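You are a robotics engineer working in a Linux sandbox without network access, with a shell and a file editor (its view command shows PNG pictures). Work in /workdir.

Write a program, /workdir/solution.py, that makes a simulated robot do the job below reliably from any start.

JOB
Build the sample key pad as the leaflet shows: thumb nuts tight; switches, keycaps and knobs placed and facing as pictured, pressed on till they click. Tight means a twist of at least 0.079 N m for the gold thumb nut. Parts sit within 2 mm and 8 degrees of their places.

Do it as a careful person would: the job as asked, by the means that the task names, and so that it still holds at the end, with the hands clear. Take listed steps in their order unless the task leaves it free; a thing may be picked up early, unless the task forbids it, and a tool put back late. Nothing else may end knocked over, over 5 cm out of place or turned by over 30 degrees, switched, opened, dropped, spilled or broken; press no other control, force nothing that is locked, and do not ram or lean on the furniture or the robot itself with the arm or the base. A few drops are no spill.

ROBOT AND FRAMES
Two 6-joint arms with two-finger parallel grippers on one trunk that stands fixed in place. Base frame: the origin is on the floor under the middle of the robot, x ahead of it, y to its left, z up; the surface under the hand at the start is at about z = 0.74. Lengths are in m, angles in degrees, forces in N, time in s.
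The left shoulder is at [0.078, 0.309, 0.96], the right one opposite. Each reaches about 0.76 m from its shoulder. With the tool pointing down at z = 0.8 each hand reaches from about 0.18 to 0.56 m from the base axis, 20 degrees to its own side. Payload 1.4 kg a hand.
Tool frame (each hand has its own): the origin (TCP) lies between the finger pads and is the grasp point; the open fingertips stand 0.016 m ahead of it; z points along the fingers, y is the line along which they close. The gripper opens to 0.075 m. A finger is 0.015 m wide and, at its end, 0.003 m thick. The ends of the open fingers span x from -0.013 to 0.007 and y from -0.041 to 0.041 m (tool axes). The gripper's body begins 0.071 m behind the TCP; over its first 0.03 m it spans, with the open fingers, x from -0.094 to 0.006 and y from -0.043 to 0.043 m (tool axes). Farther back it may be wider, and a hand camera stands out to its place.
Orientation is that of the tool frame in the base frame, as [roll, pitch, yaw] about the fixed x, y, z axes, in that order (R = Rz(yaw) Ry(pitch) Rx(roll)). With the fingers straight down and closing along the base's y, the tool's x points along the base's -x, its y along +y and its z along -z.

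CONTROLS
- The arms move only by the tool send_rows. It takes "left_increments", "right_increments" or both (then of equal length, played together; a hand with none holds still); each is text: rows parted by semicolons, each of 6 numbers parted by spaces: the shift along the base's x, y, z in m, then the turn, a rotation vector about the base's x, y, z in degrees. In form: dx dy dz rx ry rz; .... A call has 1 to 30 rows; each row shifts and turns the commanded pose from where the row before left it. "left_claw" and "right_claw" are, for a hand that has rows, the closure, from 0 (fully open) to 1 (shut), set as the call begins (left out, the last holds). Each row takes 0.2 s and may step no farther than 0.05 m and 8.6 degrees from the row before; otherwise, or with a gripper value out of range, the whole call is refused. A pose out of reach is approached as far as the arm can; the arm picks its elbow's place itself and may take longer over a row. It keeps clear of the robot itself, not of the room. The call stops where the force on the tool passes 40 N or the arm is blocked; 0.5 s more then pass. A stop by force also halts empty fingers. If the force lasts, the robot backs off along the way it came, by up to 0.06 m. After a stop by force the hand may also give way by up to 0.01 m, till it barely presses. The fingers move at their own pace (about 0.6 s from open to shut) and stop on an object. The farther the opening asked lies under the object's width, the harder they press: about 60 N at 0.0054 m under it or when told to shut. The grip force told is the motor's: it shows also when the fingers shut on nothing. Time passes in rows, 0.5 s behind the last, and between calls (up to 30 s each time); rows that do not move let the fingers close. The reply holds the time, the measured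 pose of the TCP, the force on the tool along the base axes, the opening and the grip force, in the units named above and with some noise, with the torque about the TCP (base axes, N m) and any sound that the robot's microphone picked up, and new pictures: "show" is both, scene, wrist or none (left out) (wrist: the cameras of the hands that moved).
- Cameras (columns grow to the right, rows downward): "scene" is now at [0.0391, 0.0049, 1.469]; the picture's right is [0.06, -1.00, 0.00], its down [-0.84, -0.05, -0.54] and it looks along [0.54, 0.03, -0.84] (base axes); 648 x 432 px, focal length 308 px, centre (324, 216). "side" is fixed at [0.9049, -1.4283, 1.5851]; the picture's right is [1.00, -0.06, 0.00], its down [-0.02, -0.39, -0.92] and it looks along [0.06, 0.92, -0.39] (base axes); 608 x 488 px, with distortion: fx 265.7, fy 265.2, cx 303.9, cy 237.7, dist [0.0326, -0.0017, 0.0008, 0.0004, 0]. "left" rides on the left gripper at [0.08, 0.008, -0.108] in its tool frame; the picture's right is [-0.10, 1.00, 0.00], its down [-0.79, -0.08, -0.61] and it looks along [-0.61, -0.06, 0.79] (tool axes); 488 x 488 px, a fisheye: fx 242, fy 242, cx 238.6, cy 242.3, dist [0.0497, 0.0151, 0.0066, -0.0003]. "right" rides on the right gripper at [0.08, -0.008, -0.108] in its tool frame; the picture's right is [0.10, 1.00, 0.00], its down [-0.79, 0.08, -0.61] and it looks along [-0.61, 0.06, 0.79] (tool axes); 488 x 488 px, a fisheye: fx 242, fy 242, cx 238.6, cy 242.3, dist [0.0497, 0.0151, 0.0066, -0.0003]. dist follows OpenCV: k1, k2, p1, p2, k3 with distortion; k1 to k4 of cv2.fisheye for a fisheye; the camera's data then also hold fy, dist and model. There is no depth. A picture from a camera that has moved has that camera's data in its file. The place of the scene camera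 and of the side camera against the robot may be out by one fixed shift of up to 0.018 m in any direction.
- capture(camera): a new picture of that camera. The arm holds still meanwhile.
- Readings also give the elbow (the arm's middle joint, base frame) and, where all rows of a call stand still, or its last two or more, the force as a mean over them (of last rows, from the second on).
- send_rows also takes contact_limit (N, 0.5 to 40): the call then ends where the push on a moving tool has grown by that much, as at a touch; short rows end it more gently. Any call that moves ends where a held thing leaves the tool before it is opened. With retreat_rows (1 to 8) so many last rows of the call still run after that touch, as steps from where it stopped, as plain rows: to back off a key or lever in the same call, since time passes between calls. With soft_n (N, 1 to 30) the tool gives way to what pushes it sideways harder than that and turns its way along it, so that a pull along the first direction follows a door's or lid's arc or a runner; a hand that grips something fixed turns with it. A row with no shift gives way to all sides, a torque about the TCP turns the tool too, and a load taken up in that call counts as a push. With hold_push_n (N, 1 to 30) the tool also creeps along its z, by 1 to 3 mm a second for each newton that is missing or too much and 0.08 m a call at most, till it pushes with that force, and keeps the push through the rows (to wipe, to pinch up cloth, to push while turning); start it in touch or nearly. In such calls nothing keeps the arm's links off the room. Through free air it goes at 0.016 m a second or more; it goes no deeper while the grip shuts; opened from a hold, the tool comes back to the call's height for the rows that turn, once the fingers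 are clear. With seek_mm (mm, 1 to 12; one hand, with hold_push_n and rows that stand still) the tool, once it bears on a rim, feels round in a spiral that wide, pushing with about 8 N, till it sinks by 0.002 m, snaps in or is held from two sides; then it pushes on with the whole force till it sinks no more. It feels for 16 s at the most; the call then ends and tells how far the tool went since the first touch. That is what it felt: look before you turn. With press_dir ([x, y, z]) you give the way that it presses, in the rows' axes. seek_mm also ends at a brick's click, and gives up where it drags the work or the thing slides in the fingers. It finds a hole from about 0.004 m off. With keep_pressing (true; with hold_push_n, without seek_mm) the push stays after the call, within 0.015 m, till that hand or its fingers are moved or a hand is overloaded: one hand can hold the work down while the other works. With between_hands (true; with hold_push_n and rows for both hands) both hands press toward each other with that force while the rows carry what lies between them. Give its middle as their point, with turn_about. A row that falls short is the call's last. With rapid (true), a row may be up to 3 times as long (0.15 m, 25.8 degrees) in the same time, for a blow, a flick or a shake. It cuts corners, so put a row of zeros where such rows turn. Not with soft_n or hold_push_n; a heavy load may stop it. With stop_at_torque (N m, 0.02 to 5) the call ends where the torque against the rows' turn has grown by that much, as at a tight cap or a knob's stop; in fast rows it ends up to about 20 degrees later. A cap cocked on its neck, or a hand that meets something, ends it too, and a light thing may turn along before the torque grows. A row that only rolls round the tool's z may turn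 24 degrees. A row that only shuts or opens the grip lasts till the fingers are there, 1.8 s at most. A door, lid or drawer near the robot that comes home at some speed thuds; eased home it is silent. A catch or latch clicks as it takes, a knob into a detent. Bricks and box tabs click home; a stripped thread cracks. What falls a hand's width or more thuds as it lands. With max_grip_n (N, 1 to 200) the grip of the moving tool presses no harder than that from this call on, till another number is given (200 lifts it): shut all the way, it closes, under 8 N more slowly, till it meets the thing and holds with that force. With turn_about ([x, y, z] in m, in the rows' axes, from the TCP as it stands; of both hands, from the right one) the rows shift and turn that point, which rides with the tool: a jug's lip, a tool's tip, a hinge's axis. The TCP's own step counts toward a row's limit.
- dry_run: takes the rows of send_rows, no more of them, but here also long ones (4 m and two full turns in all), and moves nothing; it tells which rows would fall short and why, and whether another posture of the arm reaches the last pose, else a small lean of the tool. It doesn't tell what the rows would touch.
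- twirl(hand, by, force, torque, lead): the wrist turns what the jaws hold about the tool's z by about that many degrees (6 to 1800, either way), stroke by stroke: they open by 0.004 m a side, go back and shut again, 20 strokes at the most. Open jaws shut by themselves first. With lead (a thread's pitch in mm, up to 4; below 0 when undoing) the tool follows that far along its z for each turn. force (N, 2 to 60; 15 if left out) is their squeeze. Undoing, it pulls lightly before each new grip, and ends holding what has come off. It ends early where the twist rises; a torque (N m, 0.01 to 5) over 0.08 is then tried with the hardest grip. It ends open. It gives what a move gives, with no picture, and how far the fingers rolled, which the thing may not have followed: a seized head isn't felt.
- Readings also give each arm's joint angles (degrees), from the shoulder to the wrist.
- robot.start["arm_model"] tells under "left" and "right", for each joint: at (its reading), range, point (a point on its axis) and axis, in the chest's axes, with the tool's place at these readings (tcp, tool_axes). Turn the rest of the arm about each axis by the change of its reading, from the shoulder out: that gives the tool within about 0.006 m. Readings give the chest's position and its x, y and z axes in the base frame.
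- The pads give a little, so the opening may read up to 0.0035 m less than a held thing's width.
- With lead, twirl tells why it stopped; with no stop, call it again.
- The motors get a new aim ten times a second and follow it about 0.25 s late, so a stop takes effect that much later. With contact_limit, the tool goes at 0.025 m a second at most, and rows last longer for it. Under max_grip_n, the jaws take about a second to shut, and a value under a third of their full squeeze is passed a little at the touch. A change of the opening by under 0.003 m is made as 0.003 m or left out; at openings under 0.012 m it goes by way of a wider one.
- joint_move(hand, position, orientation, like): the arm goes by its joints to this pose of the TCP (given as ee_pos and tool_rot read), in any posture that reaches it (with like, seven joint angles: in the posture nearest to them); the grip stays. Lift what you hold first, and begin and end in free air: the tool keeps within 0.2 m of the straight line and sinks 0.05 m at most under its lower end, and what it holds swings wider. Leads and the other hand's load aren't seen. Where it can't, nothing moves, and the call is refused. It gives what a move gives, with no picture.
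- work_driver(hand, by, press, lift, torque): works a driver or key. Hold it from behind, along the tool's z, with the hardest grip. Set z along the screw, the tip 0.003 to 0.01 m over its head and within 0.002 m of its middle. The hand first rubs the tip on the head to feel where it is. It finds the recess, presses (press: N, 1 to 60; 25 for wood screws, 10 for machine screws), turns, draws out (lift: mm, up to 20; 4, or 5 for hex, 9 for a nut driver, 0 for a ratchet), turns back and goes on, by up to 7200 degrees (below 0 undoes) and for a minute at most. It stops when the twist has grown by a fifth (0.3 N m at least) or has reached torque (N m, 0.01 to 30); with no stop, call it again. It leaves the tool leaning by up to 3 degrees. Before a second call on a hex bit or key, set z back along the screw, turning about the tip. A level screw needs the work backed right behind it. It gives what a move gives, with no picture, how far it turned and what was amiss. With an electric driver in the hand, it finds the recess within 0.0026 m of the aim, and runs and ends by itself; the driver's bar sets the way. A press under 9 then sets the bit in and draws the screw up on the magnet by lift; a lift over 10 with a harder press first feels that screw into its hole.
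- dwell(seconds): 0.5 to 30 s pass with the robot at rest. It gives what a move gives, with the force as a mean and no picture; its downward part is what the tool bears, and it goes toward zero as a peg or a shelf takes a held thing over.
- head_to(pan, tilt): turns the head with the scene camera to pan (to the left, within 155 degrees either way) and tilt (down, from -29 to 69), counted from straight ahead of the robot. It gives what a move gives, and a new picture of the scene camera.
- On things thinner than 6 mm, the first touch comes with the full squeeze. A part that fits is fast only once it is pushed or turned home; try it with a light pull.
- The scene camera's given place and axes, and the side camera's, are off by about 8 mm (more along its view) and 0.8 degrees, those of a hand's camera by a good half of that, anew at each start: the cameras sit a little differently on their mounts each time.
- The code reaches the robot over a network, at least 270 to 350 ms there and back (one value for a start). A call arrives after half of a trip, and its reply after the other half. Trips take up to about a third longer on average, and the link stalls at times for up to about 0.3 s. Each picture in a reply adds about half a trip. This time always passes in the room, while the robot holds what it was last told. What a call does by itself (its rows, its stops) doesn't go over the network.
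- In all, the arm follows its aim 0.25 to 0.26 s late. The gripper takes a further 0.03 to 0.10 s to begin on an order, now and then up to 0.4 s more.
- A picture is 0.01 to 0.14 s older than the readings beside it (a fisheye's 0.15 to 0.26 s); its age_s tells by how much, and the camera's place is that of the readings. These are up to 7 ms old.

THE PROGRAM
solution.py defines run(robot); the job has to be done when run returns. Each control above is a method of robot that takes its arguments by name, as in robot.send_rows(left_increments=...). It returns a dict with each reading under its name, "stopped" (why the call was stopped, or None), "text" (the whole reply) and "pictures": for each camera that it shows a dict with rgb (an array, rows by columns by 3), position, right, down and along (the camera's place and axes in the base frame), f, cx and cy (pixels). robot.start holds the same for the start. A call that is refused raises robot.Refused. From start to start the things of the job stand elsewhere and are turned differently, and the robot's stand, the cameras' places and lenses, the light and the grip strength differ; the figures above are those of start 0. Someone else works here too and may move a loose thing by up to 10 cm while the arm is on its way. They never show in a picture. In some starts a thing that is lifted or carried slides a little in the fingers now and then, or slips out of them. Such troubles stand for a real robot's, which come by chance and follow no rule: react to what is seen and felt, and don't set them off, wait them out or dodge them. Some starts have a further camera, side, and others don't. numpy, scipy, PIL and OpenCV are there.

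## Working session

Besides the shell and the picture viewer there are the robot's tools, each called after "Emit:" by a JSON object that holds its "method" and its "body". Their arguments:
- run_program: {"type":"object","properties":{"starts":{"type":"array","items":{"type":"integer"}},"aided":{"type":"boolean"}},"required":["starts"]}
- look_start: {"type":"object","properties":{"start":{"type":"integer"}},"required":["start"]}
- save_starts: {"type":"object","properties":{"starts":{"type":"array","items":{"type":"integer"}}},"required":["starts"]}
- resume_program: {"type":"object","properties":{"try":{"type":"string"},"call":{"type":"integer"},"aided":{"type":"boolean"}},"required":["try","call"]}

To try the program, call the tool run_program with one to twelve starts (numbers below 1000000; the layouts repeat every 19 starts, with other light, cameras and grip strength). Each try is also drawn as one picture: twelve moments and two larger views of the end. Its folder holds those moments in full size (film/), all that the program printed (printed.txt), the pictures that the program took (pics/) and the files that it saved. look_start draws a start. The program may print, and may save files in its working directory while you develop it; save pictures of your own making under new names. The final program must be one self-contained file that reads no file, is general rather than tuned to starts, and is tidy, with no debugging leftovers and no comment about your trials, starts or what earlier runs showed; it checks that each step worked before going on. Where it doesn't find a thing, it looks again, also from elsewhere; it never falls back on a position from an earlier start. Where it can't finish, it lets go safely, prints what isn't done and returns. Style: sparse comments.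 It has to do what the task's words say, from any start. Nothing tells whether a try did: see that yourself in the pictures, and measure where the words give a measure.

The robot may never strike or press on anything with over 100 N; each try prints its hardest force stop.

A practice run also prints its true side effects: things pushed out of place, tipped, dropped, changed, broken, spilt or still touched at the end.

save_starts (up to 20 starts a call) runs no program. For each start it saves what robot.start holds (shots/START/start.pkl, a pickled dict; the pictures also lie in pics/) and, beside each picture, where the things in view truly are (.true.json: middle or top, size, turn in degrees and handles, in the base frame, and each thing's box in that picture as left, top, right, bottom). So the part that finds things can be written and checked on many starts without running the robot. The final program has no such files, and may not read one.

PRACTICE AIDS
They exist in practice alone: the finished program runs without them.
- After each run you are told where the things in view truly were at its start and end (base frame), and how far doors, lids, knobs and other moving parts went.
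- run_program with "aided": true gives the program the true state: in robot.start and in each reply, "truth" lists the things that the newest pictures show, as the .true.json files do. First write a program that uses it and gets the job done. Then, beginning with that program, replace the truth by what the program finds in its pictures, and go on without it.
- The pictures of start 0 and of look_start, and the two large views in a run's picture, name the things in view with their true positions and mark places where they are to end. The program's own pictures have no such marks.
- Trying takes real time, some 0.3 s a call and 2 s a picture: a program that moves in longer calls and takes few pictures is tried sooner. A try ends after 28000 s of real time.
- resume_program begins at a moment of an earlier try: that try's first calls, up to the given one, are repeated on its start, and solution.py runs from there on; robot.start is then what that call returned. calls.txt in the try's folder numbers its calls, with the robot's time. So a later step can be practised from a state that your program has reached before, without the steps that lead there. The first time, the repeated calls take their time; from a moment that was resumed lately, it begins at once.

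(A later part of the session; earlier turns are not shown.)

```bash
cd /workdir; cat src/h_hands.py
```

```text
# ---------------------------------------------------------------- picking up and putting down

ANCHORS = np.array([[.36, .24], [.36, -.24], [.41, 0], [.45, .15], [.45, -.15], [.3, .38], [.3, -.38]])
FEEL = .007  # how far from its believed height the fingertips feel for the bench
SIGHT = np.linspace([2, 0, 9], [80, 0, -108], 20)[2:17] * MM  # from a part in the fingers to the camera
SPOTS = GRID[40:200:4, 40:-100:4].reshape(-1, 2)


def room_map(blocked):
    """The distance of each cell from the nearest blocked one."""
    return cv2.distanceTransform((~blocked).astype(np.uint8), cv2.DIST_L2, 3) * CELL


def fingertip(T, width):
    """The height of the lowest corner of the open fingers."""
    return carry(T, list(product((-.0053, .0065), (-width / 2, width / 2), [TIP[2]])))[:, 2].min()


def rights(arm, G):
    """True if a tipped part in this grip can be stood up without the hand meeting the bench, else None."""
    return carry(G, BODY)[:, 2].min() > 0 or None


class Handler(Bench):
    """Gets things into a hand, by way of a free spot on the bench where one grip will not do."""

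    def __init__(self, robot):
        super().__init__(robot)
        self.reserved = np.zeros(GRID.shape[:2], bool)

    def clash_meter(self, thing):
        """A function that tells how badly the hand, opened for the thing, runs into others or looks past them."""
        tops, points = self.heights(thing), hand_points(thing.opening)
        maps = [(TABLE + cv2.dilate(tops, disc(margin)), weight) for margin, weight in ((.002, 6), (.006, 1))]

        def clash(P):
            X, line = carry(P, points), carry(P, SIGHT)
            hiding = 0 if thing.long else np.clip(12 * (TABLE + 1.2 * tops[cells(line)] - line[:, 2]).max() / MM, 0, 150)
            return hiding + sum(weight * max(0, (level[cells(X)] - X[:, 2]).max() / MM) for level, weight in maps)
        return clash

    def holds(self, thing, T, clash, goal_for=None):
        """(cost, arm, grip) for each way to grip the thing at T, or only those that suit a goal."""
        for (cost, G), arm in product(thing.grips(T), self.ready):
            P = T @ G
            if goal_for and goal_for(arm, G) is None:
                continue
            q = arm.reaches(P)
            if q is not None and arm.reaches(lifted(P, .028), 2) is not None:
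                missed = sum(close(P, M, 8, 10) for M in thing.missed)
                cost += clash(P) + .5 * max(0, 25 - arm.slack(q)) + 1.5 * max(0, 50 - np.degrees(q[2]))
                if cost < 250:
                    yield cost + 60 * missed, arm, G

    def landings(self, thing, tilt):
        """Free places on the bench for the thing with this tilt, turned every way."""
        room = room_map((self.heights(thing) > 0) | self.reserved)
        for yaw in range(0, 360, 15 if thing.long else 30):
            T = thing.lying(TABLE * UP, rz(yaw) @ ry(tilt))
            free = room[cells(SPOTS[:, None] + carry(T, thing.outline)[:, :2])].min(1)
            merits = np.minimum(free, .03) - .12 * np.linalg.norm(SPOTS - ANCHORS[:, None], axis=2)
            for k in set(np.where(free > .008, merits, -9).argmax(1)):
                if free[k] > .008:
                    yield (.03 - min(free[k], .03)) / MM, pose([*SPOTS[k], 0]) @ T

    def staging(self, thing, holds, clash, goal_for=None):
        """(arm, grip, place) to put the thing where a grip suits the goal, or at least to stand it up further."""
        now = holds[0][1].tool() @ holds[0][1].hold if thing.T is None else thing.T
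        tilt = tilt_of(now) if not thing.long and tilt_of(now) > LEANING else 0
        stages = list(product([r for r in thing.spec.rests if r < max(tilt - 40, 1)], (0, 12, 22) if tilt else [0]))
        best = np.inf, None, None, None
        for rest, lean in stages + ([(thing.rest(tilt), 0)] if tilt > 60 else []):
            toll, later = lean + rest / 3 + 100 * (rest > max(tilt - 40, 1)), {}
            then = None if rest > 120 else rights if rest else None if tilt else goal_for
            landings = list(self.landings(thing, rest + lean)) if toll < best[0] else []
            for (cost, arm, G), (k, (tight, T)) in product(holds[:40], enumerate(landings)):
                P = T @ thing.squared(G)
                cost += toll + tight + 60 * apart(T[:3, 3], now[:3, 3])
                if cost + later.get(k, 0) > best[0] - 3 or not arm.may_reach(P):
                    continue
                cost += clash(P)
                if cost > best[0] - 3 or arm.reaches(P, 8) is None or arm.reaches(lifted(P, .025)) is None:
                    continue
                if then and k not in later:
                    there = thing.lying(carry(T, thing.middle) * [1, 1, 0] + TABLE * UP, T[:3, :3] @ ry(-lean))
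                    later[k] = min((h[0] for h in islice(self.holds(thing, there, clash, then), 4)), default=np.inf)
                best = min(best, (cost + later.get(k, 0), arm, G, T), key=lambda b: b[0])
        return best

    def plan(self, thing, goal_for):
        """(arm, grip, place on the way or None) for the thing's next move."""
        clash = self.clash_meter(thing)
        turns = [thing.T @ pose(R=rz(a)) for a in range(0, 360, thing.spec.period)]
        if thing.tipped and tilt_of(thing.T) > 165:  # on its head, it can be rolled over any of its sides
            thing.rests(min(turns[::1 + len(turns) // 12],
                            key=lambda T: min((h[0] for h in self.holds(thing, T, clash)), default=np.inf)))
        elif thing.tipped:
            thing.rests(min(turns, key=lambda T: T[2, 0]))
        holds = sorted(self.holds(thing, thing.T, clash), key=lambda h: h[0])
        direct = next((h for h in holds if goal_for and not thing.tipped and goal_for(*h[1:]) is not None), (np.inf,))
        if holds and direct[0] > holds[0][0] + 40:
            staged = self.staging(thing, holds, clash, goal_for)
            if staged[0] + 30 < direct[0]:
                return staged[1:]
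        if direct[0] == np.inf:
            thing.T, thing.missed = None, []
            raise Stuck('no hand can get at the ' + thing.name)
        return direct[1], direct[2], None

    def fetch(self, thing, goal_for=None):
        """Get the thing into a hand so that goal_for(arm, grip) has a goal for it. Without that, only move it aside."""
        for _ in range(12):
            if thing.T is None:
                self.search(thing)
            arm, G, landing = self.plan(thing, goal_for)
            goal = goal_for(arm, G) if landing is None else None
            if self.pick(arm, thing, G):
                if landing is None:
                    return arm, goal
                self.put(arm, landing)
                if goal_for is None:
                    return arm, landing
        raise Stuck('cannot get hold of the ' + thing.name)

    def pick(self, arm, thing, G):
        """Returns whether the thing is in the hand; if not, where it lies has been seen anew."""
        planned = thing.T
        opening = thing.opening + .006 * (not close(G, thing.squared(G), 9, 5))
        self.travel(arm, thing.raised(planned @ G, .026), opening)
        if not self.confirm(arm, thing):
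            thing.decoys += [thing.place] * any(apart(thing.place, M[:3, 3]) < .01 for M in thing.missed)
            thing.missed.append(thing.T)
            self.search(thing, thing.place)
            return False
        if not close(planned, thing.T, 8, 8):
            return False
        aim, floor = np.zeros(3), TABLE if thing.long else None
        for attempt in range(6):
            P = thing.T @ G
            sink = 0 if floor else fingertip(P, opening) - TABLE + FEEL
            arm.go(thing.raised(P, .012), pose(aim) @ lifted(P, -sink), step=.004)
            if not floor and fingertip(arm.tool(), opening) < TABLE + FEEL:
                floor = fingertip(arm.tool(), opening)
                thing.T = lifted(thing.T, floor - TABLE)
            view = arm.snap()
            fit = self.see(view, thing, spread(3, .3, 2, .4) if sink else spread(1.5, .3, 2, .7))
            if fit.count > 25:
                if fit.quality < .3:
                    break
                thing.T = thing.seen(view, fit, floor or TABLE)
            miss = carry(thing.T @ G, TIP) - carry(arm.tool(), TIP)
            if floor and np.abs(miss / MM / [2.5, 2.5, 1.4]).max() < 1 + .1 * attempt:
                if self.grip(arm, thing, G):
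                    return True
                break
            aim += .4 * (carry(P, TIP) - carry(arm.tool(), TIP)).clip(-.003, .003) * [1, 1, not sink]
        thing.missed.append(P)
        arm.jaws(opening)
        arm.go(thing.raised(P, .026), step=.008)
        return False

    def grip(self, arm, thing, G):
        """Shut the fingers, which centre and square the thing, and lift it."""
        error = offset(np.eye(4), inv(arm.tool()) @ thing.T @ G) * [1, 0, 1, 0, 1, 0]
        arm.jaws(0)
        if not -3.5 < arm.width / MM - thing.spec.width < 1.5:
            return False
        self.heights()
        away = thing.raised(arm.tool(), .022)
        arm.held, thing.T = thing, None
        arm.hold = arm.taken = nudge(np.eye(4), error) @ inv(thing.squared(G))
        arm.go(away, step=.008)
        self.see_held(arm.snap())
        return True

    def see_held(self, view):
        """See how the thing sits in the fingers now. Returns its solids in the camera's frame."""
        arm, thing = view.arm, view.arm.held
        if arm.dropped():
            raise Stuck('the %s slipped out' % thing.name)
        tilt = 3 if thing.spec.period == 90 else .3  # the fingers hide what would tell the tilt of a round part
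        sigmas = (spread(1.5, 1.5), spread(4, 6)) if thing.long else \
            (spread(1.2, tilt / 4, 1.5, .4), spread(2.5, tilt, 3, 1))
        fit, slid = (view.locate(thing.shape, arm.grip @ arm.taken, sigma, view.hand) for sigma in sigmas)
        if slid.quality > max(fit.quality + .1, .33) and slid.count > .8 * fit.count:
            arm.hold = arm.taken = thing.aligned(inv(arm.grip) @ slid.T, arm.hold)
        elif fit.quality > .33:
            arm.hold = thing.aligned(inv(arm.grip) @ fit.T, arm.hold)
        return moved(thing.shape.solids, arm.grip @ arm.hold)

    def let_go(self, arm):
        thing, arm.held = arm.held, None
        arm.relax()
        arm.jaws(thing.opening)
        arm.go(lifted(arm.tool(), .026), step=.008)

    def put(self, arm, T):
        thing = arm.held
        self.travel(arm, lifted(T @ inv(arm.hold), .018))
        self.see_held(arm.snap())
        arm.go(lifted(T @ inv(arm.hold), .008), lifted(T @ inv(arm.hold), -.005), step=.004)
        there = arm.tool() @ arm.hold
        if there[2, 3] - T[2, 3] > .006:
            self.tops[footprint(carry(T, thing.corners), .004)] = .02
            raise Stuck('something is in the way of the ' + thing.name)
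        self.let_go(arm)
        thing.rests(thing.lying(carry(there, thing.middle) * [1, 1, 0] + TABLE * UP,
                                rz(yaw_of(there @ pose(R=rz(90))) - 90) @ ry(thing.rest(tilt_of(T)))))
        if not self.confirm(arm, thing):
            self.search(thing, thing.place)

    def recover(self):
        """After a mishap: put down what a hand still holds, and find what it has lost."""
        for arm in self.arms:
            thing = arm.held
            if arm.dropped():
                arm.held = None
                self.search(thing, carry(arm.tool(), TIP) * [1, 1, 0] + TABLE * UP)
            elif thing:
                arm.go(arm.above(arm.tool(), arm.tool()[2, 3] + .02), step=.008)
                landing = self.staging(thing, [(0, arm, inv(arm.hold))], self.clash_meter(thing))[3]
                if landing is None:
                    raise Stuck('no room to put down the ' + thing.name)
                self.put(arm, landing)
```

Emit:
{"method": "run_program", "body": {"starts": [210,213,215,218,220,222], "aided": true}}

```text
start 210: the program ran to its end; ended at 1015 s after 452 calls; force stops 0; side effects: none; picture: runs/057_start210/film.png
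truly, at the start (base frame, m): key pad base middle [0.376, 0.066, 0.755], turned -3.0 degrees; key pad board middle [0.398, 0.402, 0.753], turned 88.0 degrees; switch plate middle [0.488, 0.346, 0.746], turned -92.0 degrees; gold thumb nut middle [0.504, 0.207, 0.747], turned 48.0 degrees; plain silver knob middle [0.533, -0.024, 0.748], turned -116.0 degrees; gold thumb nut middle [0.559, -0.092, 0.747], turned 26.0 degrees; plain silver knob middle [0.339, -0.196, 0.748], turned 109.0 degrees; red key switch middle [0.585, -0.186, 0.748], turned -145.0 degrees; yellow key switch middle [0.444, 0.183, 0.748], turned 158.0 degrees; white back keycap middle [0.269, -0.197, 0.745], turned 121.0 degrees; green play keycap middle [0.405, 0.253, 0.745], turned 6.0 degrees; orange pause keycap middle [0.382, 0.196, 0.745], turned 136.0 degrees; grey skip keycap middle [0.36, -0.009, 0.745], turned -54.0 degrees; leaflet middle [0.755, 0.146, 0.873], turned -92.0 degrees
truly, at the end (base frame, m): key pad base middle [0.376, 0.066, 0.755], turned -3.0 degrees; key pad board middle [0.398, 0.402, 0.753], turned 88.0 degrees; switch plate middle [0.488, 0.346, 0.746], turned -92.0 degrees; gold thumb nut middle [0.584, 0.166, 0.747], turned 47.0 degrees; plain silver knob middle [0.453, 0.141, 0.748], turned 135.0 degrees; gold thumb nut middle [0.559, -0.092, 0.747], turned 26.0 degrees; plain silver knob middle [0.339, -0.196, 0.748], turned 109.0 degrees; red key switch middle [0.499, -0.158, 0.748], turned -1.0 degrees; brown key switch middle [0.573, 0.1, 0.748], turned -84.0 degrees; blue key switch middle [0.373, -0.051, 0.748], turned 88.0 degrees; yellow key switch middle [0.364, -0.007, 0.748], turned 89.0 degrees; white back keycap middle [0.269, -0.197,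 0.745], turned 121.0 degrees; green play keycap middle [0.405, 0.253, 0.745], turned 6.0 degrees; orange pause keycap middle [0.382, 0.196, 0.745], turned 136.0 degrees; grey skip keycap middle [0.354, 0.247, 0.745], turned 58.0 degrees; battery cover middle [0.445, -0.615, 0.82], turned -90.0 degrees
calls 452 pictures 225 sim 1014.9 MB 188 cpu 217 real 1151

start 213: the program ran to its end; ended at 1289 s after 578 calls; force stops 0; side effects: none; picture: runs/057_start213/film.png
truly, at the start (base frame, m): key pad base middle [0.48, 0.135, 0.755], turned -90.0 degrees; key pad board middle [0.394, 0.345, 0.753], turned 26.0 degrees; switch plate middle [0.53, 0.36, 0.758], turned -90.0 degrees; gold thumb nut middle [0.601, -0.184, 0.747], turned 32.0 degrees; plain silver knob middle [0.6, 0.168, 0.748], turned -76.0 degrees; gold thumb nut middle [0.34, 0.165, 0.747], turned -59.0 degrees; plain silver knob middle [0.488, -0.144, 0.748], turned 105.0 degrees; red key switch middle [0.508, -0.014, 0.748], turned -140.0 degrees; brown key switch middle [0.394, 0.168, 0.748], turned -75.0 degrees; blue key switch middle [0.406, -0.008, 0.752], turned -12.0 degrees; yellow key switch middle [0.534, 0.23, 0.748], turned -142.0 degrees; white back keycap middle [0.34, 0.117, 0.745], turned 156.0 degrees; green play keycap middle [0.363, 0.043, 0.745], turned -159.0 degrees; orange pause keycap middle [0.616, -0.048, 0.745], turned -33.0 degrees; grey skip keycap middle [0.625, -0.147, 0.745], turned 170.0 degrees
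truly, at the end (base frame, m): key pad base middle [0.48, 0.135, 0.755], turned -90.0 degrees; key pad board middle [0.394, 0.345, 0.753], turned 26.0 degrees; switch plate middle [0.53, 0.36, 0.758], turned -90.0 degrees; gold thumb nut middle [0.396, -0.162, 0.747], turned -16.0 degrees; plain silver knob middle [0.6, 0.168, 0.748], turned -76.0 degrees; gold thumb nut middle [0.34, 0.165, 0.747], turned -59.0 degrees; plain silver knob middle [0.463, -0.213, 0.748], turned 104.0 degrees; red key switch middle [0.487, -0.167, 0.748], turned -151.0 degrees; brown key switch middle [0.349, -0.25, 0.748], turned -27.0 degrees; blue key switch middle [0.406, -0.008, 0.752], turned -12.0 degrees; yellow key switch middle [0.359, -0.027, 0.748], turned 29.0 degrees; white back keycap middle [0.34, 0.117, 0.745], turned 156.0 degrees; green play keycap middle [0.363, 0.043, 0.745], turned -159.0 degrees; orange pause keycap middle [0.616, -0.048, 0.745], turned -33.0 degrees; grey skip keycap middle [0.625, -0.147, 0.745], turned 170.0 degrees; battery cover middle [0.445, -0.615, 0.82], turned -90.0 degrees
calls 578 pictures 304 sim 1288.8 MB 192 cpu 284 real 1418

start 215: the program ran to its end; ended at 1149 s after 542 calls; force stops 0; side effects: none; picture: runs/057_start215/film.png
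truly, at the start (base frame, m): key pad base middle [0.341, 0.095, 0.755], turned -76.0 degrees; key pad board middle [0.365, 0.278, 0.753], turned -179.0 degrees; switch plate middle [0.518, 0.269, 0.758], turned -89.0 degrees; gold thumb nut middle [0.446, 0.113, 0.747], turned -104.0 degrees; plain silver knob middle [0.502, -0.121, 0.748], turned 87.0 degrees; gold thumb nut middle [0.6, 0.013, 0.747], turned -134.0 degrees; plain silver knob middle [0.342, -0.146, 0.748], turned -100.0 degrees; red key switch middle [0.534, -0.164, 0.748], turned -14.0 degrees; brown key switch middle [0.533, 0.125, 0.748], turned -152.0 degrees; blue key switch middle [0.506, -0.026, 0.748], turned -50.0 degrees; yellow key switch middle [0.389, -0.026, 0.748], turned 92.0 degrees; white back keycap middle [0.562, 0.014, 0.745], turned -8.0 degrees; green play keycap middle [0.443, -0.056, 0.745], turned 171.0 degrees; orange pause keycap middle [0.56, -0.325, 0.745], turned -114.0 degrees; grey skip keycap middle [0.429, 0.071, 0.745], turned -54.0 degrees
truly, at the end (base frame, m): key pad base middle [0.341, 0.095, 0.755], turned -76.0 degrees; key pad board middle [0.365, 0.278, 0.753], turned -179.0 degrees; switch plate middle [0.518, 0.269, 0.758], turned -89.0 degrees; gold thumb nut middle [0.446, 0.113, 0.747], turned -104.0 degrees; plain silver knob middle [0.486, 0.138, 0.748], turned -37.0 degrees; gold thumb nut middle [0.6, 0.013, 0.747], turned -134.0 degrees; plain silver knob middle [0.342, -0.146, 0.748], turned -100.0 degrees; red key switch middle [0.494, -0.142, 0.748], turned -89.0 degrees; brown key switch middle [0.38, -0.233, 0.748], turned 179.0 degrees; blue key switch middle [0.506, -0.026, 0.748], turned -50.0 degrees; yellow key switch middle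 [0.492, -0.191, 0.748], turned -177.0 degrees; white back keycap middle [0.562, 0.014, 0.745], turned -8.0 degrees; green play keycap middle [0.443, -0.056, 0.745], turned 171.0 degrees; orange pause keycap middle [0.56, -0.325, 0.745], turned -114.0 degrees; grey skip keycap middle [0.489, -0.085, 0.745], turned 91.0 degrees; corroded grey battery middle [0.56, -0.51, 0.766], turned -90.0 degrees
calls 542 pictures 271 sim 1148.6 MB 189 cpu 256 real 1324

start 218: the program ran to its end; ended at 675 s after 300 calls; force stops 0; side effects: wkey brown is still touched; picture: runs/057_start218/film.png
truly, at the start (base frame, m): key pad base middle [0.53, 0.085, 0.755], turned -90.0 degrees; key pad board middle [0.372, 0.176, 0.75], turned -179.0 degrees; switch plate middle [0.568, 0.312, 0.758], turned -89.0 degrees; gold thumb nut middle [0.447, 0.075, 0.747], turned 5.0 degrees; plain silver knob middle [0.428, 0.129, 0.748], turned 152.0 degrees; gold thumb nut middle [0.391, -0.043, 0.747], turned 144.0 degrees; plain silver knob middle [0.559, -0.075, 0.748], turned 78.0 degrees; red key switch middle [0.453, 0.034, 0.748], turned 174.0 degrees; brown key switch middle [0.386, 0.019, 0.748], turned -71.0 degrees; blue key switch middle [0.6, -0.045, 0.748], turned -117.0 degrees; yellow key switch middle [0.42, -0.083, 0.748], turned -109.0 degrees; white back keycap middle [0.603, -0.266, 0.745], turned -99.0 degrees; green play keycap middle [0.54, -0.169, 0.745], turned 146.0 degrees; orange pause keycap middle [0.593, 0.005, 0.745], turned -105.0 degrees; grey skip keycap middle [0.347, 0.094, 0.745], turned -108.0 degrees
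truly, at the end (base frame, m): key pad base middle [0.53, 0.085, 0.755], turned -90.0 degrees; key pad board middle [0.372, 0.176, 0.75], turned -179.0 degrees; switch plate middle [0.568, 0.312, 0.758], turned -89.0 degrees; gold thumb nut middle [0.447, 0.075, 0.747], turned 5.0 degrees; plain silver knob middle [0.428, 0.129, 0.748], turned 152.0 degrees; gold thumb nut middle [0.391, -0.044, 0.747], turned 143.0 degrees; plain silver knob middle [0.409, 0.263, 0.749], turned 68.0 degrees; red key switch middle [0.497, -0.181, 0.752], turned 46.0 degrees; brown key switch middle [0.289, 0.414, 0.948], turned -68.0 degrees; blue key switch middle [0.6, -0.045, 0.748], turned -117.0 degrees; yellow key switch middle [0.492, -0.093, 0.752], turned -65.0 degrees; white back keycap middle [0.603, -0.266, 0.745], turned -99.0 degrees; green play keycap middle [0.602, -0.185, 0.745], turned 146.0 degrees; orange pause keycap middle [0.593, 0.005, 0.745], turned -105.0 degrees; grey skip keycap middle [0.347, 0.094, 0.745], turned -108.0 degrees; battery cover middle [0.495, -0.665, 0.82], turned -90.0 degrees
calls 300 pictures 154 sim 675.1 MB 190 cpu 198 real 842

start 220: the program ran to its end; ended at 747 s after 329 calls; force stops 0; side effects: none; picture: runs/057_start220/film.png
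truly, at the start (base frame, m): key pad base middle [0.306, 0.174, 0.755], turned -176.0 degrees; key pad board middle [0.396, 0.355, 0.76], turned -112.0 degrees; switch plate middle [0.537, 0.369, 0.758], turned -91.0 degrees; gold thumb nut middle [0.302, -0.089, 0.747], turned 66.0 degrees; plain silver knob middle [0.513, -0.019, 0.748], turned -9.0 degrees; gold thumb nut middle [0.295, -0.135, 0.747], turned -83.0 degrees; plain silver knob middle [0.345, -0.211, 0.748], turned 91.0 degrees; red key switch middle [0.6, 0.066, 0.748], turned -107.0 degrees; brown key switch middle [0.358, -0.049, 0.748], turned 164.0 degrees; blue key switch middle [0.602, 0.182, 0.748], turned 6.0 degrees; yellow key switch middle [0.46, 0.168, 0.748], turned -172.0 degrees; white back keycap middle [0.548, -0.191, 0.745], turned 156.0 degrees; green play keycap middle [0.489, 0.094, 0.745], turned 152.0 degrees; orange pause keycap middle [0.567, -0.1, 0.745], turned 5.0 degrees; grey skip keycap middle [0.418, 0.083, 0.745], turned -176.0 degrees; battery cover middle [0.445, -0.615, 0.82], turned -90.0 degrees
truly, at the end (base frame, m): key pad base middle [0.306, 0.174, 0.755], turned -176.0 degrees; key pad board middle [0.396, 0.355, 0.76], turned -112.0 degrees; switch plate middle [0.537, 0.369, 0.758], turned -91.0 degrees; gold thumb nut middle [0.302, -0.089, 0.747], turned 66.0 degrees; plain silver knob middle [0.513, -0.019, 0.748], turned -9.0 degrees; gold thumb nut middle [0.295, -0.135, 0.747], turned -83.0 degrees; plain silver knob middle [0.345, -0.211, 0.748], turned 91.0 degrees; red key switch middle [0.494, -0.155, 0.748], turned 89.0 degrees; brown key switch middle [0.358, -0.049, 0.748], turned 164.0 degrees; blue key switch middle [0.42, 0.034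, 0.748], turned -2.0 degrees; yellow key switch middle [0.46, 0.168, 0.748], turned -172.0 degrees; white back keycap middle [0.548, -0.191, 0.745], turned 156.0 degrees; green play keycap middle [0.489, 0.094, 0.745], turned 152.0 degrees; orange pause keycap middle [0.567, -0.1, 0.745], turned 5.0 degrees; grey skip keycap middle [0.418, 0.083, 0.745], turned -176.0 degrees; battery cover middle [0.445, -0.615, 0.82], turned -90.0 degrees
calls 329 pictures 178 sim 746.6 MB 187 cpu 176 real 863

start 222: the program ran to its end; ended at 2041 s after 888 calls; force stops 0; side effects: none; picture: runs/057_start222/film.png
truly, at the start (base frame, m): key pad base middle [0.397, 0.143, 0.755], turned -177.0 degrees; key pad board middle [0.407, 0.389, 0.753], turned -139.0 degrees; switch plate middle [0.53, 0.31, 0.758], turned -90.0 degrees; gold thumb nut middle [0.486, -0.049, 0.747], turned 120.0 degrees; plain silver knob middle [0.461, -0.258, 0.748], turned 8.0 degrees; gold thumb nut middle [0.534, 0.095, 0.747], turned -128.0 degrees; plain silver knob middle [0.604, 0.001, 0.748], turned -37.0 degrees; red key switch middle [0.625, 0.096, 0.748], turned 57.0 degrees; brown key switch middle [0.478, 0.074, 0.748], turned 77.0 degrees; blue key switch middle [0.394, -0.272, 0.748], turned -165.0 degrees; yellow key switch middle [0.506, -0.151, 0.748], turned -128.0 degrees; white back keycap middle [0.56, -0.233, 0.745], turned -123.0 degrees; green play keycap middle [0.495, -0.099, 0.745], turned -50.0 degrees; orange pause keycap middle [0.559, -0.094, 0.745], turned 8.0 degrees; grey skip keycap middle [0.627, -0.151, 0.745], turned -61.0 degrees; corroded grey battery middle [0.56, -0.46, 0.766], turned -90.0 degrees
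truly, at the end (base frame, m): 
calls 888 pictures 503 sim 2040.9 MB 197 cpu 915 real 2564
```

```bash
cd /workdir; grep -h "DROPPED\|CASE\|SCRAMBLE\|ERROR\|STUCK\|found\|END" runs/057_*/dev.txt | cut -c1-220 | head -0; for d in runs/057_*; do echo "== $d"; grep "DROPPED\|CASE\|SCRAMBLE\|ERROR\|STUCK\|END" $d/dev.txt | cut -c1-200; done
```

```text
== runs/057_start210
[95 211s] DROPPED red switch [ 0.57 -0.32] 0 -> ([0.574, -0.326, 0.748], 'tilt', 0, 'foot', 0.74)
[116 259s] DROPPED yellow switch [ 0.42 -0.04] 0 -> ([0.422, -0.046, 0.752], 'tilt', 0, 'foot', 0.744)
[149 336s] DROPPED blue switch [ 0.41 -0.14] 60 -> ([0.39, -0.135, 0.748], 'tilt', 0, 'foot', 0.74)
[169 380s] DROPPED silver knob [0.45 0.12] 65 -> ([0.465, 0.121, 0.749], 'tilt', 90, 'foot', 0.736)
[188 425s] DROPPED grey cap [0.32 0.24] 65 -> ([0.33, 0.225, 0.745], 'tilt', 180, 'foot', 0.74)
[279 654s] CASE red switch known True calls 262 276 secs 55 attempts 1 ([0.499, -0.158, 0.748], 'tilt', 0, 'foot', 0.74)
[303 706s] CASE yellow switch known True calls 279 299 secs 40 attempts 1 ([0.364, -0.007, 0.748], 'tilt', 0, 'foot', 0.74)
[322 738s] CASE blue switch known True calls 303 319 secs 28 attempts 1 ([0.373, -0.051, 0.748], 'tilt', 0, 'foot', 0.74)
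[365 830s] CASE silver knob known False calls 322 362 secs 84 attempts 1 ([0.453, 0.141, 0.748], 'tilt', 180, 'foot', 0.74)
[451 1010s] CASE grey cap known False calls 365 448 secs 174 attempts 1 ([0.354, 0.247, 0.745], 'tilt', 0, 'foot', 0.74)
[452 1015s] END
== runs/057_start213
[110 257s] DROPPED yellow switch [ 0.46 -0.05] 20 -> ([0.473, -0.058, 0.748], 'tilt', 90, 'foot', 0.74)
[125 289s] DROPPED red switch [ 0.41 -0.09] 60 -> ([0.409, -0.1, 0.752], 'tilt', 75, 'foot', 0.743)
[157 368s] DROPPED brown switch [ 0.42 -0.14] 60 -> ([0.412, -0.158, 0.754], 'tilt', 90, 'foot', 0.744)
[172 401s] DROPPED silver knob [ 0.35 -0.14] 78 -> ([0.346, -0.142, 0.749], 'tilt', 90, 'foot', 0.738)
[189 438s] DROPPED gold nut [ 0.53 -0.29] 78 -> ([0.518, -0.302, 0.747], 'tilt', 90, 'foot', 0.737)
[320 748s] CASE yellow switch known False calls 263 316 secs 134 attempts 1 ([0.359, -0.027, 0.748], 'tilt', 0, 'foot', 0.74)
[363 837s] CASE red switch known False calls 320 360 secs 83 attempts 1 ([0.487, -0.167, 0.748], 'tilt', 0, 'foot', 0.74)
[441 1026s] CASE brown switch known False calls 363 438 secs 180 attempts 1 ([0.349, -0.25, 0.748], 'tilt', 0, 'foot', 0.74)
[487 1124s] CASE silver knob known False calls 441 484 secs 86 attempts 1 ([0.463, -0.213, 0.748], 'tilt', 0, 'foot', 0.74)
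[577 1284s] CASE gold nut known False calls 487 574 secs 154 attempts 1 ([0.396, -0.162, 0.747], 'tilt', 180, 'foot', 0.74)
[578 1289s] END
== runs/057_start215
[105 233s] DROPPED brown switch [ 0.43 -0.2 ] 0 -> ([0.449, -0.194, 0.752], 'tilt', 0, 'foot', 0.744)
[123 269s] DROPPED red switch [ 0.44 -0.26] 20 -> ([0.511, -0.277, 0.748], 'tilt', 0, 'foot', 0.74)
[142 305s] DROPPED yellow switch [ 0.41 -0.14] 20 -> ([0.428, -0.14, 0.753], 'tilt', 19, 'foot', 0.743)
[168 361s] DROPPED silver knob [0.49 0.13] 78 -> ([0.493, 0.137, 0.763], 'tilt', 79, 'foot', 0.752)
[186 404s] DROPPED grey cap [ 0.45 -0.01] 78 -> ([0.429, 0.071, 0.745], 'tilt', 0, 'foot', 0.74)
[303 687s] CASE brown switch known True calls 268 300 secs 96 attempts 1 ([0.449, -0.194, 0.752], 'tilt', 0, 'foot', 0.744)
[326 721s] CASE red switch known True calls 303 323 secs 31 attempts 1 ([0.511, -0.277, 0.748], 'tilt', 0, 'foot', 0.74)
[364 796s] CASE yellow switch known True calls 326 361 secs 70 attempts 1 ([0.428, -0.14, 0.753], 'tilt', 19, 'foot', 0.743)
[446 929s] CASE silver knob known False calls 364 443 secs 129 attempts 1 ([0.486, 0.138, 0.748], 'tilt', 180, 'foot', 0.74)
[541 1143s] CASE grey cap known False calls 446 538 secs 205 attempts 1 ([0.489, -0.085, 0.745], 'tilt', 0, 'foot', 0.74)
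[542 1149s] END
== runs/057_start218
[95 221s] DROPPED brown switch [ 0.47 -0.12] 20 -> ([0.477, -0.136, 0.752], 'tilt', 0, 'foot', 0.744)
[114 253s] DROPPED yellow switch [ 0.48 -0.08] 0 -> ([0.492, -0.093, 0.752], 'tilt', 0, 'foot', 0.744)
[130 285s] DROPPED red switch [ 0.48 -0.17] 0 -> ([0.497, -0.181, 0.752], 'tilt', 0, 'foot', 0.744)
[154 344s] DROPPED silver knob [0.39 0.28] 78 -> ([0.409, 0.263, 0.749], 'tilt', 90, 'foot', 0.738)
[289 649s]   STUCK the left arm cannot reach there
[290 652s]   STUCK the left arm cannot reach there
[290 652s] CASE FAILED brown switch True calls 231 290
[291 654s]   STUCK the left arm cannot reach there
[292 656s]   STUCK the left arm cannot reach there
[292 656s] CASE FAILED yellow switch True calls 290 292
[293 657s]   STUCK the left arm cannot reach there
[294 659s]   STUCK the left arm cannot reach there
[294 659s] CASE FAILED red switch True calls 292 294
[295 661s]   STUCK the left arm cannot reach there
[296 663s]   STUCK the left arm cannot reach there
[296 663s] CASE FAILED silver knob False calls 294 296
[297 665s]   STUCK the left arm cannot reach there
[298 667s]   STUCK the left arm cannot reach there
[299 669s]   STUCK the left arm cannot reach there
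[300 675s] END
== runs/057_start220
[81 185s]   STUCK the left arm cannot reach there
[81 185s] SCRAMBLE ^^^^^^^^^^^^^^^^^^^^^^^^^^^^^^^^
[111 247s] DROPPED red switch [ 0.42 -0.14] 60 -> ([0.429, -0.157, 0.752], 'tilt', 162, 'foot', 0.742)
[133 298s] DROPPED blue switch [ 0.41 -0.  ] 0 -> ([0.42, 0.011, 0.748], 'tilt', 75, 'foot', 0.739)
[286 648s] CASE red switch known False calls 204 283 secs 176 attempts 1 ([0.494, -0.155, 0.748], 'tilt', 0, 'foot', 0.74)
[328 740s] CASE blue switch known False calls 286 324 secs 79 attempts 1 ([0.42, 0.034, 0.748], 'tilt', 0, 'foot', 0.74)
[329 747s] END
== runs/057_start222
[132 286s] DROPPED red switch [ 0.45 -0.09] 60 -> ([0.453, -0.067, 0.752], 'tilt', 0, 'foot', 0.744)
[149 318s] DROPPED yellow switch [ 0.44 -0.19] 0 -> ([0.436, -0.179, 0.752], 'tilt', 0, 'foot', 0.744)
[167 354s] DROPPED brown switch [ 0.46 -0.16] 60 -> ([0.466, -0.144, 0.747], 'tilt', 145, 'foot', 0.736)
[184 382s] DROPPED orange cap [ 0.37 -0.21] 65 -> ([0.36, -0.203, 0.754], 'tilt', 64, 'foot', 0.744)
[202 424s] DROPPED gold nut [0.38 0.01] 78 -> ([0.486, -0.049, 0.747], 'tilt', 0, 'foot', 0.74)
[317 674s] CASE red switch known True calls 280 313 secs 71 attempts 1 ([0.417, 0.02, 0.748], 'tilt', 0, 'foot', 0.74)
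[357 751s] CASE yellow switch known True calls 317 354 secs 72 attempts 1 ([0.436, -0.179, 0.752], 'tilt', 0, 'foot', 0.744)
[584 1347s]   STUCK cannot find the brown switch
[771 1830s]   STUCK cannot find the brown switch
[771 1830s] CASE FAILED brown switch False calls 357 771
[842 1955s] CASE orange cap known False calls 771 839 secs 118 attempts 1 ([0.358, -0.235, 0.745], 'tilt', 0, 'foot', 0.74)
[887 2035s] CASE gold nut known False calls 842 884 secs 74 attempts 1 ([0.384, -0.008, 0.749], 'tilt', 171, 'foot', 0.74)
[888 2041s] END
```

```bash
cd /workdir; cat f.sh; . ./f.sh; f 057_start218 262 300 230
```

```text
f () 
{ 
    awk -v a=$2 -v b=$3 '{n=substr($1,2)+0} n>=a && n<=b' runs/$1/dev.txt | grep -v "checkpoint" | cut -c1-${4:-165}
}
[262 600s]     try q 0.54 arm [ 0.8  0.5 -6.2] fit [-1.7  0.6  0.4]
[264 603s]     try q 0.56 arm [-0.2 -0.1 -6.9] fit [-0.5  1.1  0.7]
[266 606s]     try q 0.49 arm [-0.8 -0.4 -6.8] fit [-0.3  0.2  0.5]
[268 609s]     try q 0.51 arm [ 1.3  0.4 -6.6] fit [-0.6 -0.1  0.2]
[270 612s]     try q 0.47 arm [ 0.9  0.6 -6.7] fit [ 0.  -0.1  0.3]
[272 615s]     try q 0.50 arm [-2.8 -0.9 -6.5] fit [-0.1 -0.   0.2]
[274 619s] plan brown switch tilt 0 left at [ 460. -122.  758.] swing 13 tilt 30 clash 0 via left at [ 396. -152.  758.] swing 53 tilt 29
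[278 632s]   confirm brown switch True pics 1 q 0.59 moved [ 3.1 -0.9  0.1  0.1  0.  -0.6]
[280 636s]     try q 0.42 arm [ 0.7 -0.6  0.9] fit [-7.9  7.4 -0.9]
[282 640s]     try q 0.48 arm [ 0.6  0.5 -2.1] fit [ 2.2 -3.  -1. ]
[284 643s]     try q 0.51 arm [-0.2 -0.3 -1.9] fit [ 3.7 -0.7 -1.4]
[286 646s]     try q 0.51 arm [0.  0.4 0.8] fit [ 1.7  0.1 -1.3]
[286 646s]   grip miss [-0.4  2.   0.7] q 0.51 floor 6.1 tip 6.1
[289 649s]     held q ['0.33', '0.57'] [ 3.2 -0.6 -2.7 -7.6  2.   0.3]
[289 649s]   grip True w 14.4 off [-1.1  1.7  3.   6.4  2.  -4.1]
[289 649s]   STUCK the left arm cannot reach there
[290 652s]   STUCK the left arm cannot reach there
[290 652s] CASE FAILED brown switch True calls 231 290
[291 654s]   STUCK the left arm cannot reach there
[292 656s]   STUCK the left arm cannot reach there
[292 656s] CASE FAILED yellow switch True calls 290 292
[293 657s]   STUCK the left arm cannot reach there
[294 659s]   STUCK the left arm cannot reach there
[294 659s] CASE FAILED red switch True calls 292 294
[295 661s]   STUCK the left arm cannot reach there
[296 663s]   STUCK the left arm cannot reach there
[296 663s] CASE FAILED silver knob False calls 294 296
[297 665s]   STUCK the left arm cannot reach there
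[298 667s]   STUCK the left arm cannot reach there
[299 669s]   STUCK the left arm cannot reach there
[300 675s] END
```

```bash
cd /workdir; cat src/d_arm.py
```

```text
# ---------------------------------------------------------------- arms

JOINTS = [0, 1, 3, 4, 5, 6]
DOWN = np.diag([-1., 1., -1.])
TIP = np.array([2, 0, 16]) * MM
OPEN = 0.075
BODY = np.array([[-44, 0, -165], [76, 0, -117], [-94, 45, -70], [-94, -45, -70], [0, 70, -70], [0, -70, -70]]) * MM
CAL_SIGMA = np.r_[np.radians([1.5, 1.5, 2, 4, 2, 2.5]), np.radians([3, 3, 5]), [3 * MM] * 3, np.radians([.5] * 3)]
LAG = np.radians([.2, .6, .33, .15, .37, .33])
STIFFNESS = np.array([80., 80, 80, 10, 10, 10])


def facing(heading, pitch=0, roll=0):
    """Fingers down, the camera behind them as seen along the heading; pitch swings them forward."""
    return rz(heading) @ ry(-pitch) @ rx(roll) @ DOWN


class Stuck(Exception):
    """A step did not work out."""


class Arm:
    """Joint angles are as read; tool and camera poses are the true ones, by the calibration."""

    def __init__(self, robot, side):
        self.robot, self.side, self.sign = robot, side, 1 if side == 'left' else -1
        start = robot.start
        model, chest = start['arm_model'][side], np.array(start['chest position'])
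        self.home, self.limits = np.radians(model['at'])[JOINTS], np.radians(model['range'])[JOINTS]
        self.pivots, self.axes = np.array(model['point'])[JOINTS] + chest, unit(np.array(model['axis'])[JOINTS])
        self.flange = pose(model['tcp'] + chest, Rotation.from_matrix(np.transpose(model['tool_axes'])).as_matrix())
        self.stopped, self.clicks = False, 0
        self.read(start)
        self.mount = inv(self.chain(self.q)[0]) @ View(start['pictures'][side]).told
        self.grip = inv(self.mount)
        self.cal = np.zeros(15)
        self.held = self.hold = self.taken = None
        self.believe(self.q)

    def chain(self, q):
        R, t, pivots, axes = np.eye(3), np.zeros(3), np.zeros((6, 3)), np.zeros((6, 3))
        for j in range(6):
            pivots[j], axes[j] = R @ self.pivots[j] + t, R @ self.axes[j]
            R = R @ turn(self.axes[j] * (q[j] - self.home[j]))
            t = pivots[j] - R @ self.pivots[j]
        return pose(t, R) @ self.flange, pivots, axes

    def levers(self, q):
        """How gravity loads the shoulder, the elbow and the wrist."""
        T, pivots, axes = self.chain(q)
        return np.cross(axes[1:4], carry(T, [-.03, 0, -.1]) - pivots[1:4])[:, 2] + [.3, .2, 0]

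    def bent(self, q, levers=None):
        return q + self.cal[:6] + np.r_[0, self.cal[6:9] * (self.levers(q) if levers is None else levers), 0, 0]

    def camera(self, q):
        return nudge(self.chain(self.bent(q))[0] @ self.mount, self.cal[9:])

    def tool(self, q=None):
        return self.camera(self.q if q is None else q) @ self.grip

    def nominal(self, T, q):
        """Joint angles near q that put the uncalibrated tool at T, or None."""
        q = q.copy()
        for _ in range(25):
            now, pivots, axes = self.chain(q)
            error = np.r_[T[:3, 3] - now[:3, 3], rotvec(T[:3, :3] @ now[:3, :3].T)]
            if np.abs(error).max() < 1e-6:
                return q
            J = np.vstack([np.cross(axes, now[:3, 3] - pivots).T, axes.T])
            step = np.linalg.solve(J.T @ J + 1e-7 * np.eye(6), J.T @ error)
            q += step * min(1, .5 / np.abs(step).max())
            q[2] = max(q[2], np.radians(16))
        return None

    def solve(self, T, seed=None):
        """Joint angles that put the true tool at T, or None."""
        goal = T @ inv(nudge(self.mount, self.cal[9:]) @ self.grip)
        if seed is None:
            wrist = carry(goal, BODY[0]) - self.pivots[0]
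            heading = np.arctan2(wrist[1], wrist[0])
            local = turn(-heading * UP) @ goal[:3, :3]
            roll = np.arctan2(local[1, 0], local[1, 1])
            seed = np.r_[-self.sign * heading, np.radians([40, 70, 55, 90]), self.sign * -roll]
        bent = self.nominal(goal, seed)
        if bent is None:
            return None
        q = bent - self.cal[:6]
        for _ in range(2):
            q = q + bent - self.bent(q)
        return q

    def slack(self, q):
        """Degrees to the nearest joint limit or to the stretched elbow."""
        return np.degrees(min((q - self.limits[:, 0]).min(), (self.limits[:, 1] - q).min(), q[2] - np.radians(18)))

    def may_reach(self, T):
        """Whether the hand at T is clear of the bench and the stand, and not plainly too far off or turned too far."""
        body = carry(T, BODY)
        wrist = body[0] - self.pivots[0]
        at_stand = (body[:, 0] < np.where(BODY[:, 0] > 0, .219, .195)) & (body[:, 2] < .9)
        return body[:, 2].min() > TABLE + .021 and not at_stand.any() and \
            np.hypot(*wrist[:2]) < .615 and unit(wrist[:2]) @ unit(T[1::-1, 1] * [1, -1]) > -.8

    def reaches(self, T, margin=5):
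        """The joint angles for T if it is safely within reach."""
        q = self.solve(T) if self.may_reach(T) else None
        return q if q is not None and self.slack(q) > margin else None

    def read(self, reply):
        self.reply, name = reply, self.side + '_'
        q = np.radians(reply[name + 'joint angles'])[JOINTS]
        T, pivots, axes = self.chain(q)
        R = Rotation.from_euler('xyz', reply[name + 'tool_rot'], degrees=True).as_matrix()
        J = np.vstack([np.cross(axes, T[:3, 3] - pivots).T * 15, axes.T, np.eye(6)])
        error = np.r_[(reply[name + 'ee_pos'] - T[:3, 3]) * 15, rotvec(R @ T[:3, :3].T), np.zeros(6)]
        self.q = q + np.linalg.lstsq(J, error, rcond=None)[0]
        self.width, self.force = reply[name + 'width'], np.array(reply[name + 'ft_force'])
        self.listen(reply)

    def listen(self, reply):
        """A push fit snaps as it goes home and pops as it comes off."""
        heard = ' '.join(line for line in reply.get('text', '').splitlines() if 'heard' in line)
        self.clicks += heard.count('snap') - heard.count('pop')

    def send(self, commands, claw=None, **options):
        """Play joint-space commands as rows."""
        rows, pace = [], 3 if options.get('rapid') else 1
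        for q in commands:
            T = self.chain(q)[0]
            while True:
                step = np.r_[(T - self.aim)[:3, 3], np.degrees(rotvec(T[:3, :3] @ self.aim[:3, :3].T))]
                n = int(max(np.linalg.norm(step[:3]) / .048, np.linalg.norm(step[3:]) / 8.4) / pace) + 1
                step = np.r_[(step[:3] / n).round(4), (step[3:] / n).round(2)]  # the robot keeps no more digits
                self.aim = pose(self.aim[:3, 3] + step[:3], turn(np.radians(step[3:])) @ self.aim[:3, :3])
                rows.append(' '.join('%.4f' % v for v in step))
                if n == 1:
                    break
        self.command = commands[-1].copy()
        if claw is not None:
            options[self.side + '_claw'] = float(np.clip(1 - claw / OPEN, 0, 1))
        for k in range(0, len(rows), 30):
            options[self.side + '_increments'] = ';'.join(rows[k:k + 30])
            self.read(self.robot.send_rows(**options))
            self.stopped = bool(self.reply['stopped']) or 'out of reach' in self.reply['text']
            if self.stopped:
                return self.resync()

    def believe(self, command):
        self.command, self.aim = command.copy(), self.chain(command)[0]

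    def resync(self):
        """A stop leaves the commanded pose unknown: command the present one outright."""
        q, T = self.q, self.chain(self.q)[0]
        angles = Rotation.from_matrix(T[:3, :3]).as_euler('xyz', degrees=True)
        try:
            self.read(self.robot.joint_move(hand=self.side, position=T[:3, 3].round(4).tolist(),
                                            orientation=angles.round(2).tolist(),
                                            like=np.degrees(np.insert(q, 2, 0)).round(1).tolist()))
        except self.robot.Refused:
            pass
        self.believe(q)

    def path(self, q, T, step):
        """Joint angles on a way from q to T that does not dip under the straight line; fast ones ease in and out."""
        goal = self.solve(T)
        if goal is None or self.slack(goal) < 0:
            raise Stuck('the %s arm cannot reach there' % self.side)
        now, far = self.tool(q), np.degrees(np.abs(goal - q).max())
        d = offset(now, T)
        fast = step > .01
        n = int((1 + .3 * fast) * max(np.linalg.norm(d[:3]) / step, far / 7)) + 1 + fast
        shares, way = np.arange(1, n) / n, []
        for s in (1 - np.cos(np.pi * shares)) / 2 if fast else shares:
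            between = q + s * (goal - q)
            S = nudge(now, s * d) if far < 25 else self.tool(between)
            S[2, 3] = max(S[2, 3], now[2, 3] + s * (T[2, 3] - now[2, 3]))
            better = self.solve(S, between)
            way.append(between if better is None or self.slack(better) < 0 else better)
        return way + [goal]

    def lead(self, way):
        """Commands that run ahead of the way by what friction holds each joint back."""
        commands, last, play = [], self.q, np.zeros(6)
        for q in way:
            play = np.clip(play + (q - last) / np.radians(.25), -1, 1)
            commands.append(q + play * LAG)
            if self.held and self.held.spec.weight:
                commands[-1] -= self.load(q, carry(self.tool(q), self.hold[:3, 3]), self.held.spec.weight)
            last = q
        return commands

    def go(self, *poses, step=.04, **options):
        way = [self.q]
        for T in poses:
            way += self.path(way[-1], T, step)
        commands = self.lead(way[1:])
        self.send(commands + commands[-1:], **options)
        if self.stopped:
            raise Stuck('the %s arm was stopped on its way' % self.side)
        if step > .01 and np.abs(self.q - way[-1]).max() > np.radians(1.5):
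            self.read(self.robot.dwell(seconds=.5))

    def load(self, q, point, force):
        """What to add to the command q for the soft joints to push down at the point with this force."""
        _, pivots, axes = self.chain(self.bent(q))
        return np.cross(axes, point - pivots)[:, 2] * -force / STIFFNESS

    def press(self, point, force):
        """Bear down from where the hand stands."""
        dq = self.load(self.q, point, force)
        goal = self.q + dq + LAG * [0, 1, 1, 0, 0, 0] * np.sign(dq)
        self.send([self.command + s * (goal - self.command) for s in (.25, .5, .75, 1, 1, 1)])

    def relax(self):
        """Take the push off gently, so that the hand does not spring back."""
        steps = 2 + int(np.abs(self.command - self.q)[:3].max() > np.radians(2)) * 4
        self.send([self.q + (1 - s) ** 2 * (self.command - self.q) for s in np.linspace(0, 1, steps + 1)[1:]])

    def spin(self, start, axis, first, last, push, step, wait=0, **options):
        """Turn the tool, which stood at start, about the upright through axis, pushing down."""
        way = [self.q]
        for angle in np.linspace(first, last, int(abs(last - first) / step) + 2)[1:]:
            q = self.solve(pose(axis, rz(angle)) @ pose(-axis) @ start, way[-1])
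            if q is None or self.slack(q) < 0:
                raise Stuck('the %s wrist cannot turn there' % self.side)
            way.append(q)
        commands = [c + self.load(c, axis, push) for c in self.lead(way[1:])]
        self.send([self.q] * wait + commands, **options)

    def bearing(self, point):
        return np.degrees(np.arctan2(*(point[:2] - self.pivots[0, :2])[::-1]))

    def viewpoint(self, point, swing, lean=0, height=.23):
        """A pose within reach that has the point in the clear part of the picture, or None."""
        bearing = self.bearing(point)
        for more in range(0, 50, 5):
            R = rz(bearing) @ ry(-lean - more) @ facing(swing * self.sign)
            sight = R @ unit([-.17, 0, 1])
            T = pose(point + sight * height / sight[2] - R @ self.mount[:3, 3], R)
            if self.reaches(T) is not None:
                return T
        return None

    def above(self, T, height):
        """T raised to the height, and drawn in toward the shoulder as far as need be."""
        S = lifted(T, max(0, height - T[2, 3]))
        inward = unit((self.pivots[0] - T[:3, 3]) * [1, 1, 0])
        for k in range(12):
            if self.reaches(pose(k * .01 * inward) @ S, 2) is not None:
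                return pose(k * .01 * inward) @ S
        return S

    def jaws(self, width, force=200):
        self.send([self.q] * 2, claw=width, max_grip_n=force)

    def dropped(self):
        return self.held is not None and self.width < (self.held.spec.width - 4.5) * MM

    def snap(self):
        reply = self.robot.capture(camera=self.side)
        self.listen(reply)
        view = View(reply['pictures'][self.side])
        view.arm, view.q = self, self.q
        view.hand = moved(hand_shape(self.width).solids, self.grip)
        return view

    def steady_snap(self):
        """A picture taken once the hand has stopped swaying and nothing in sight moves."""
        view = self.snap()
        for _ in range(5):
            last, view = view, self.snap()
            a, b = (cv2.GaussianBlur(v.rgb.mean(2, np.float32), (0, 0), 1.2) for v in (last, view))
            if np.percentile(np.abs(a / a.mean() - b / b.mean()), 99.8) < .3:
                break
        return view

    def find_fingers(self, views):
        """Where the open fingers are in the camera's frame."""
        shape, sigma = hand_shape(self.width, edges=True), spread(4, .05)
        tips = Shape().add(shape)
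        keep = shape.points[:, 2] > 13 * MM
        for name in ('points', 'along', 'face1', 'face2', 'smooth'):
            setattr(tips, name, np.repeat(getattr(shape, name)[keep], 2, 0))
        tips.solids = []
        shape.add(tips)
        fits = sorted((v.locate(shape, inv(self.mount), sigma, [], 6) for v in views), key=lambda f: -f.quality)
        good = [offset(inv(self.mount), f.T) for f in fits if f.quality > fits[0].quality - .1]
        self.grip = nudge(inv(self.mount), np.median(good, 0))
        for view in views:
            view.hand = moved(hand_shape(self.width).solids, self.grip)
```

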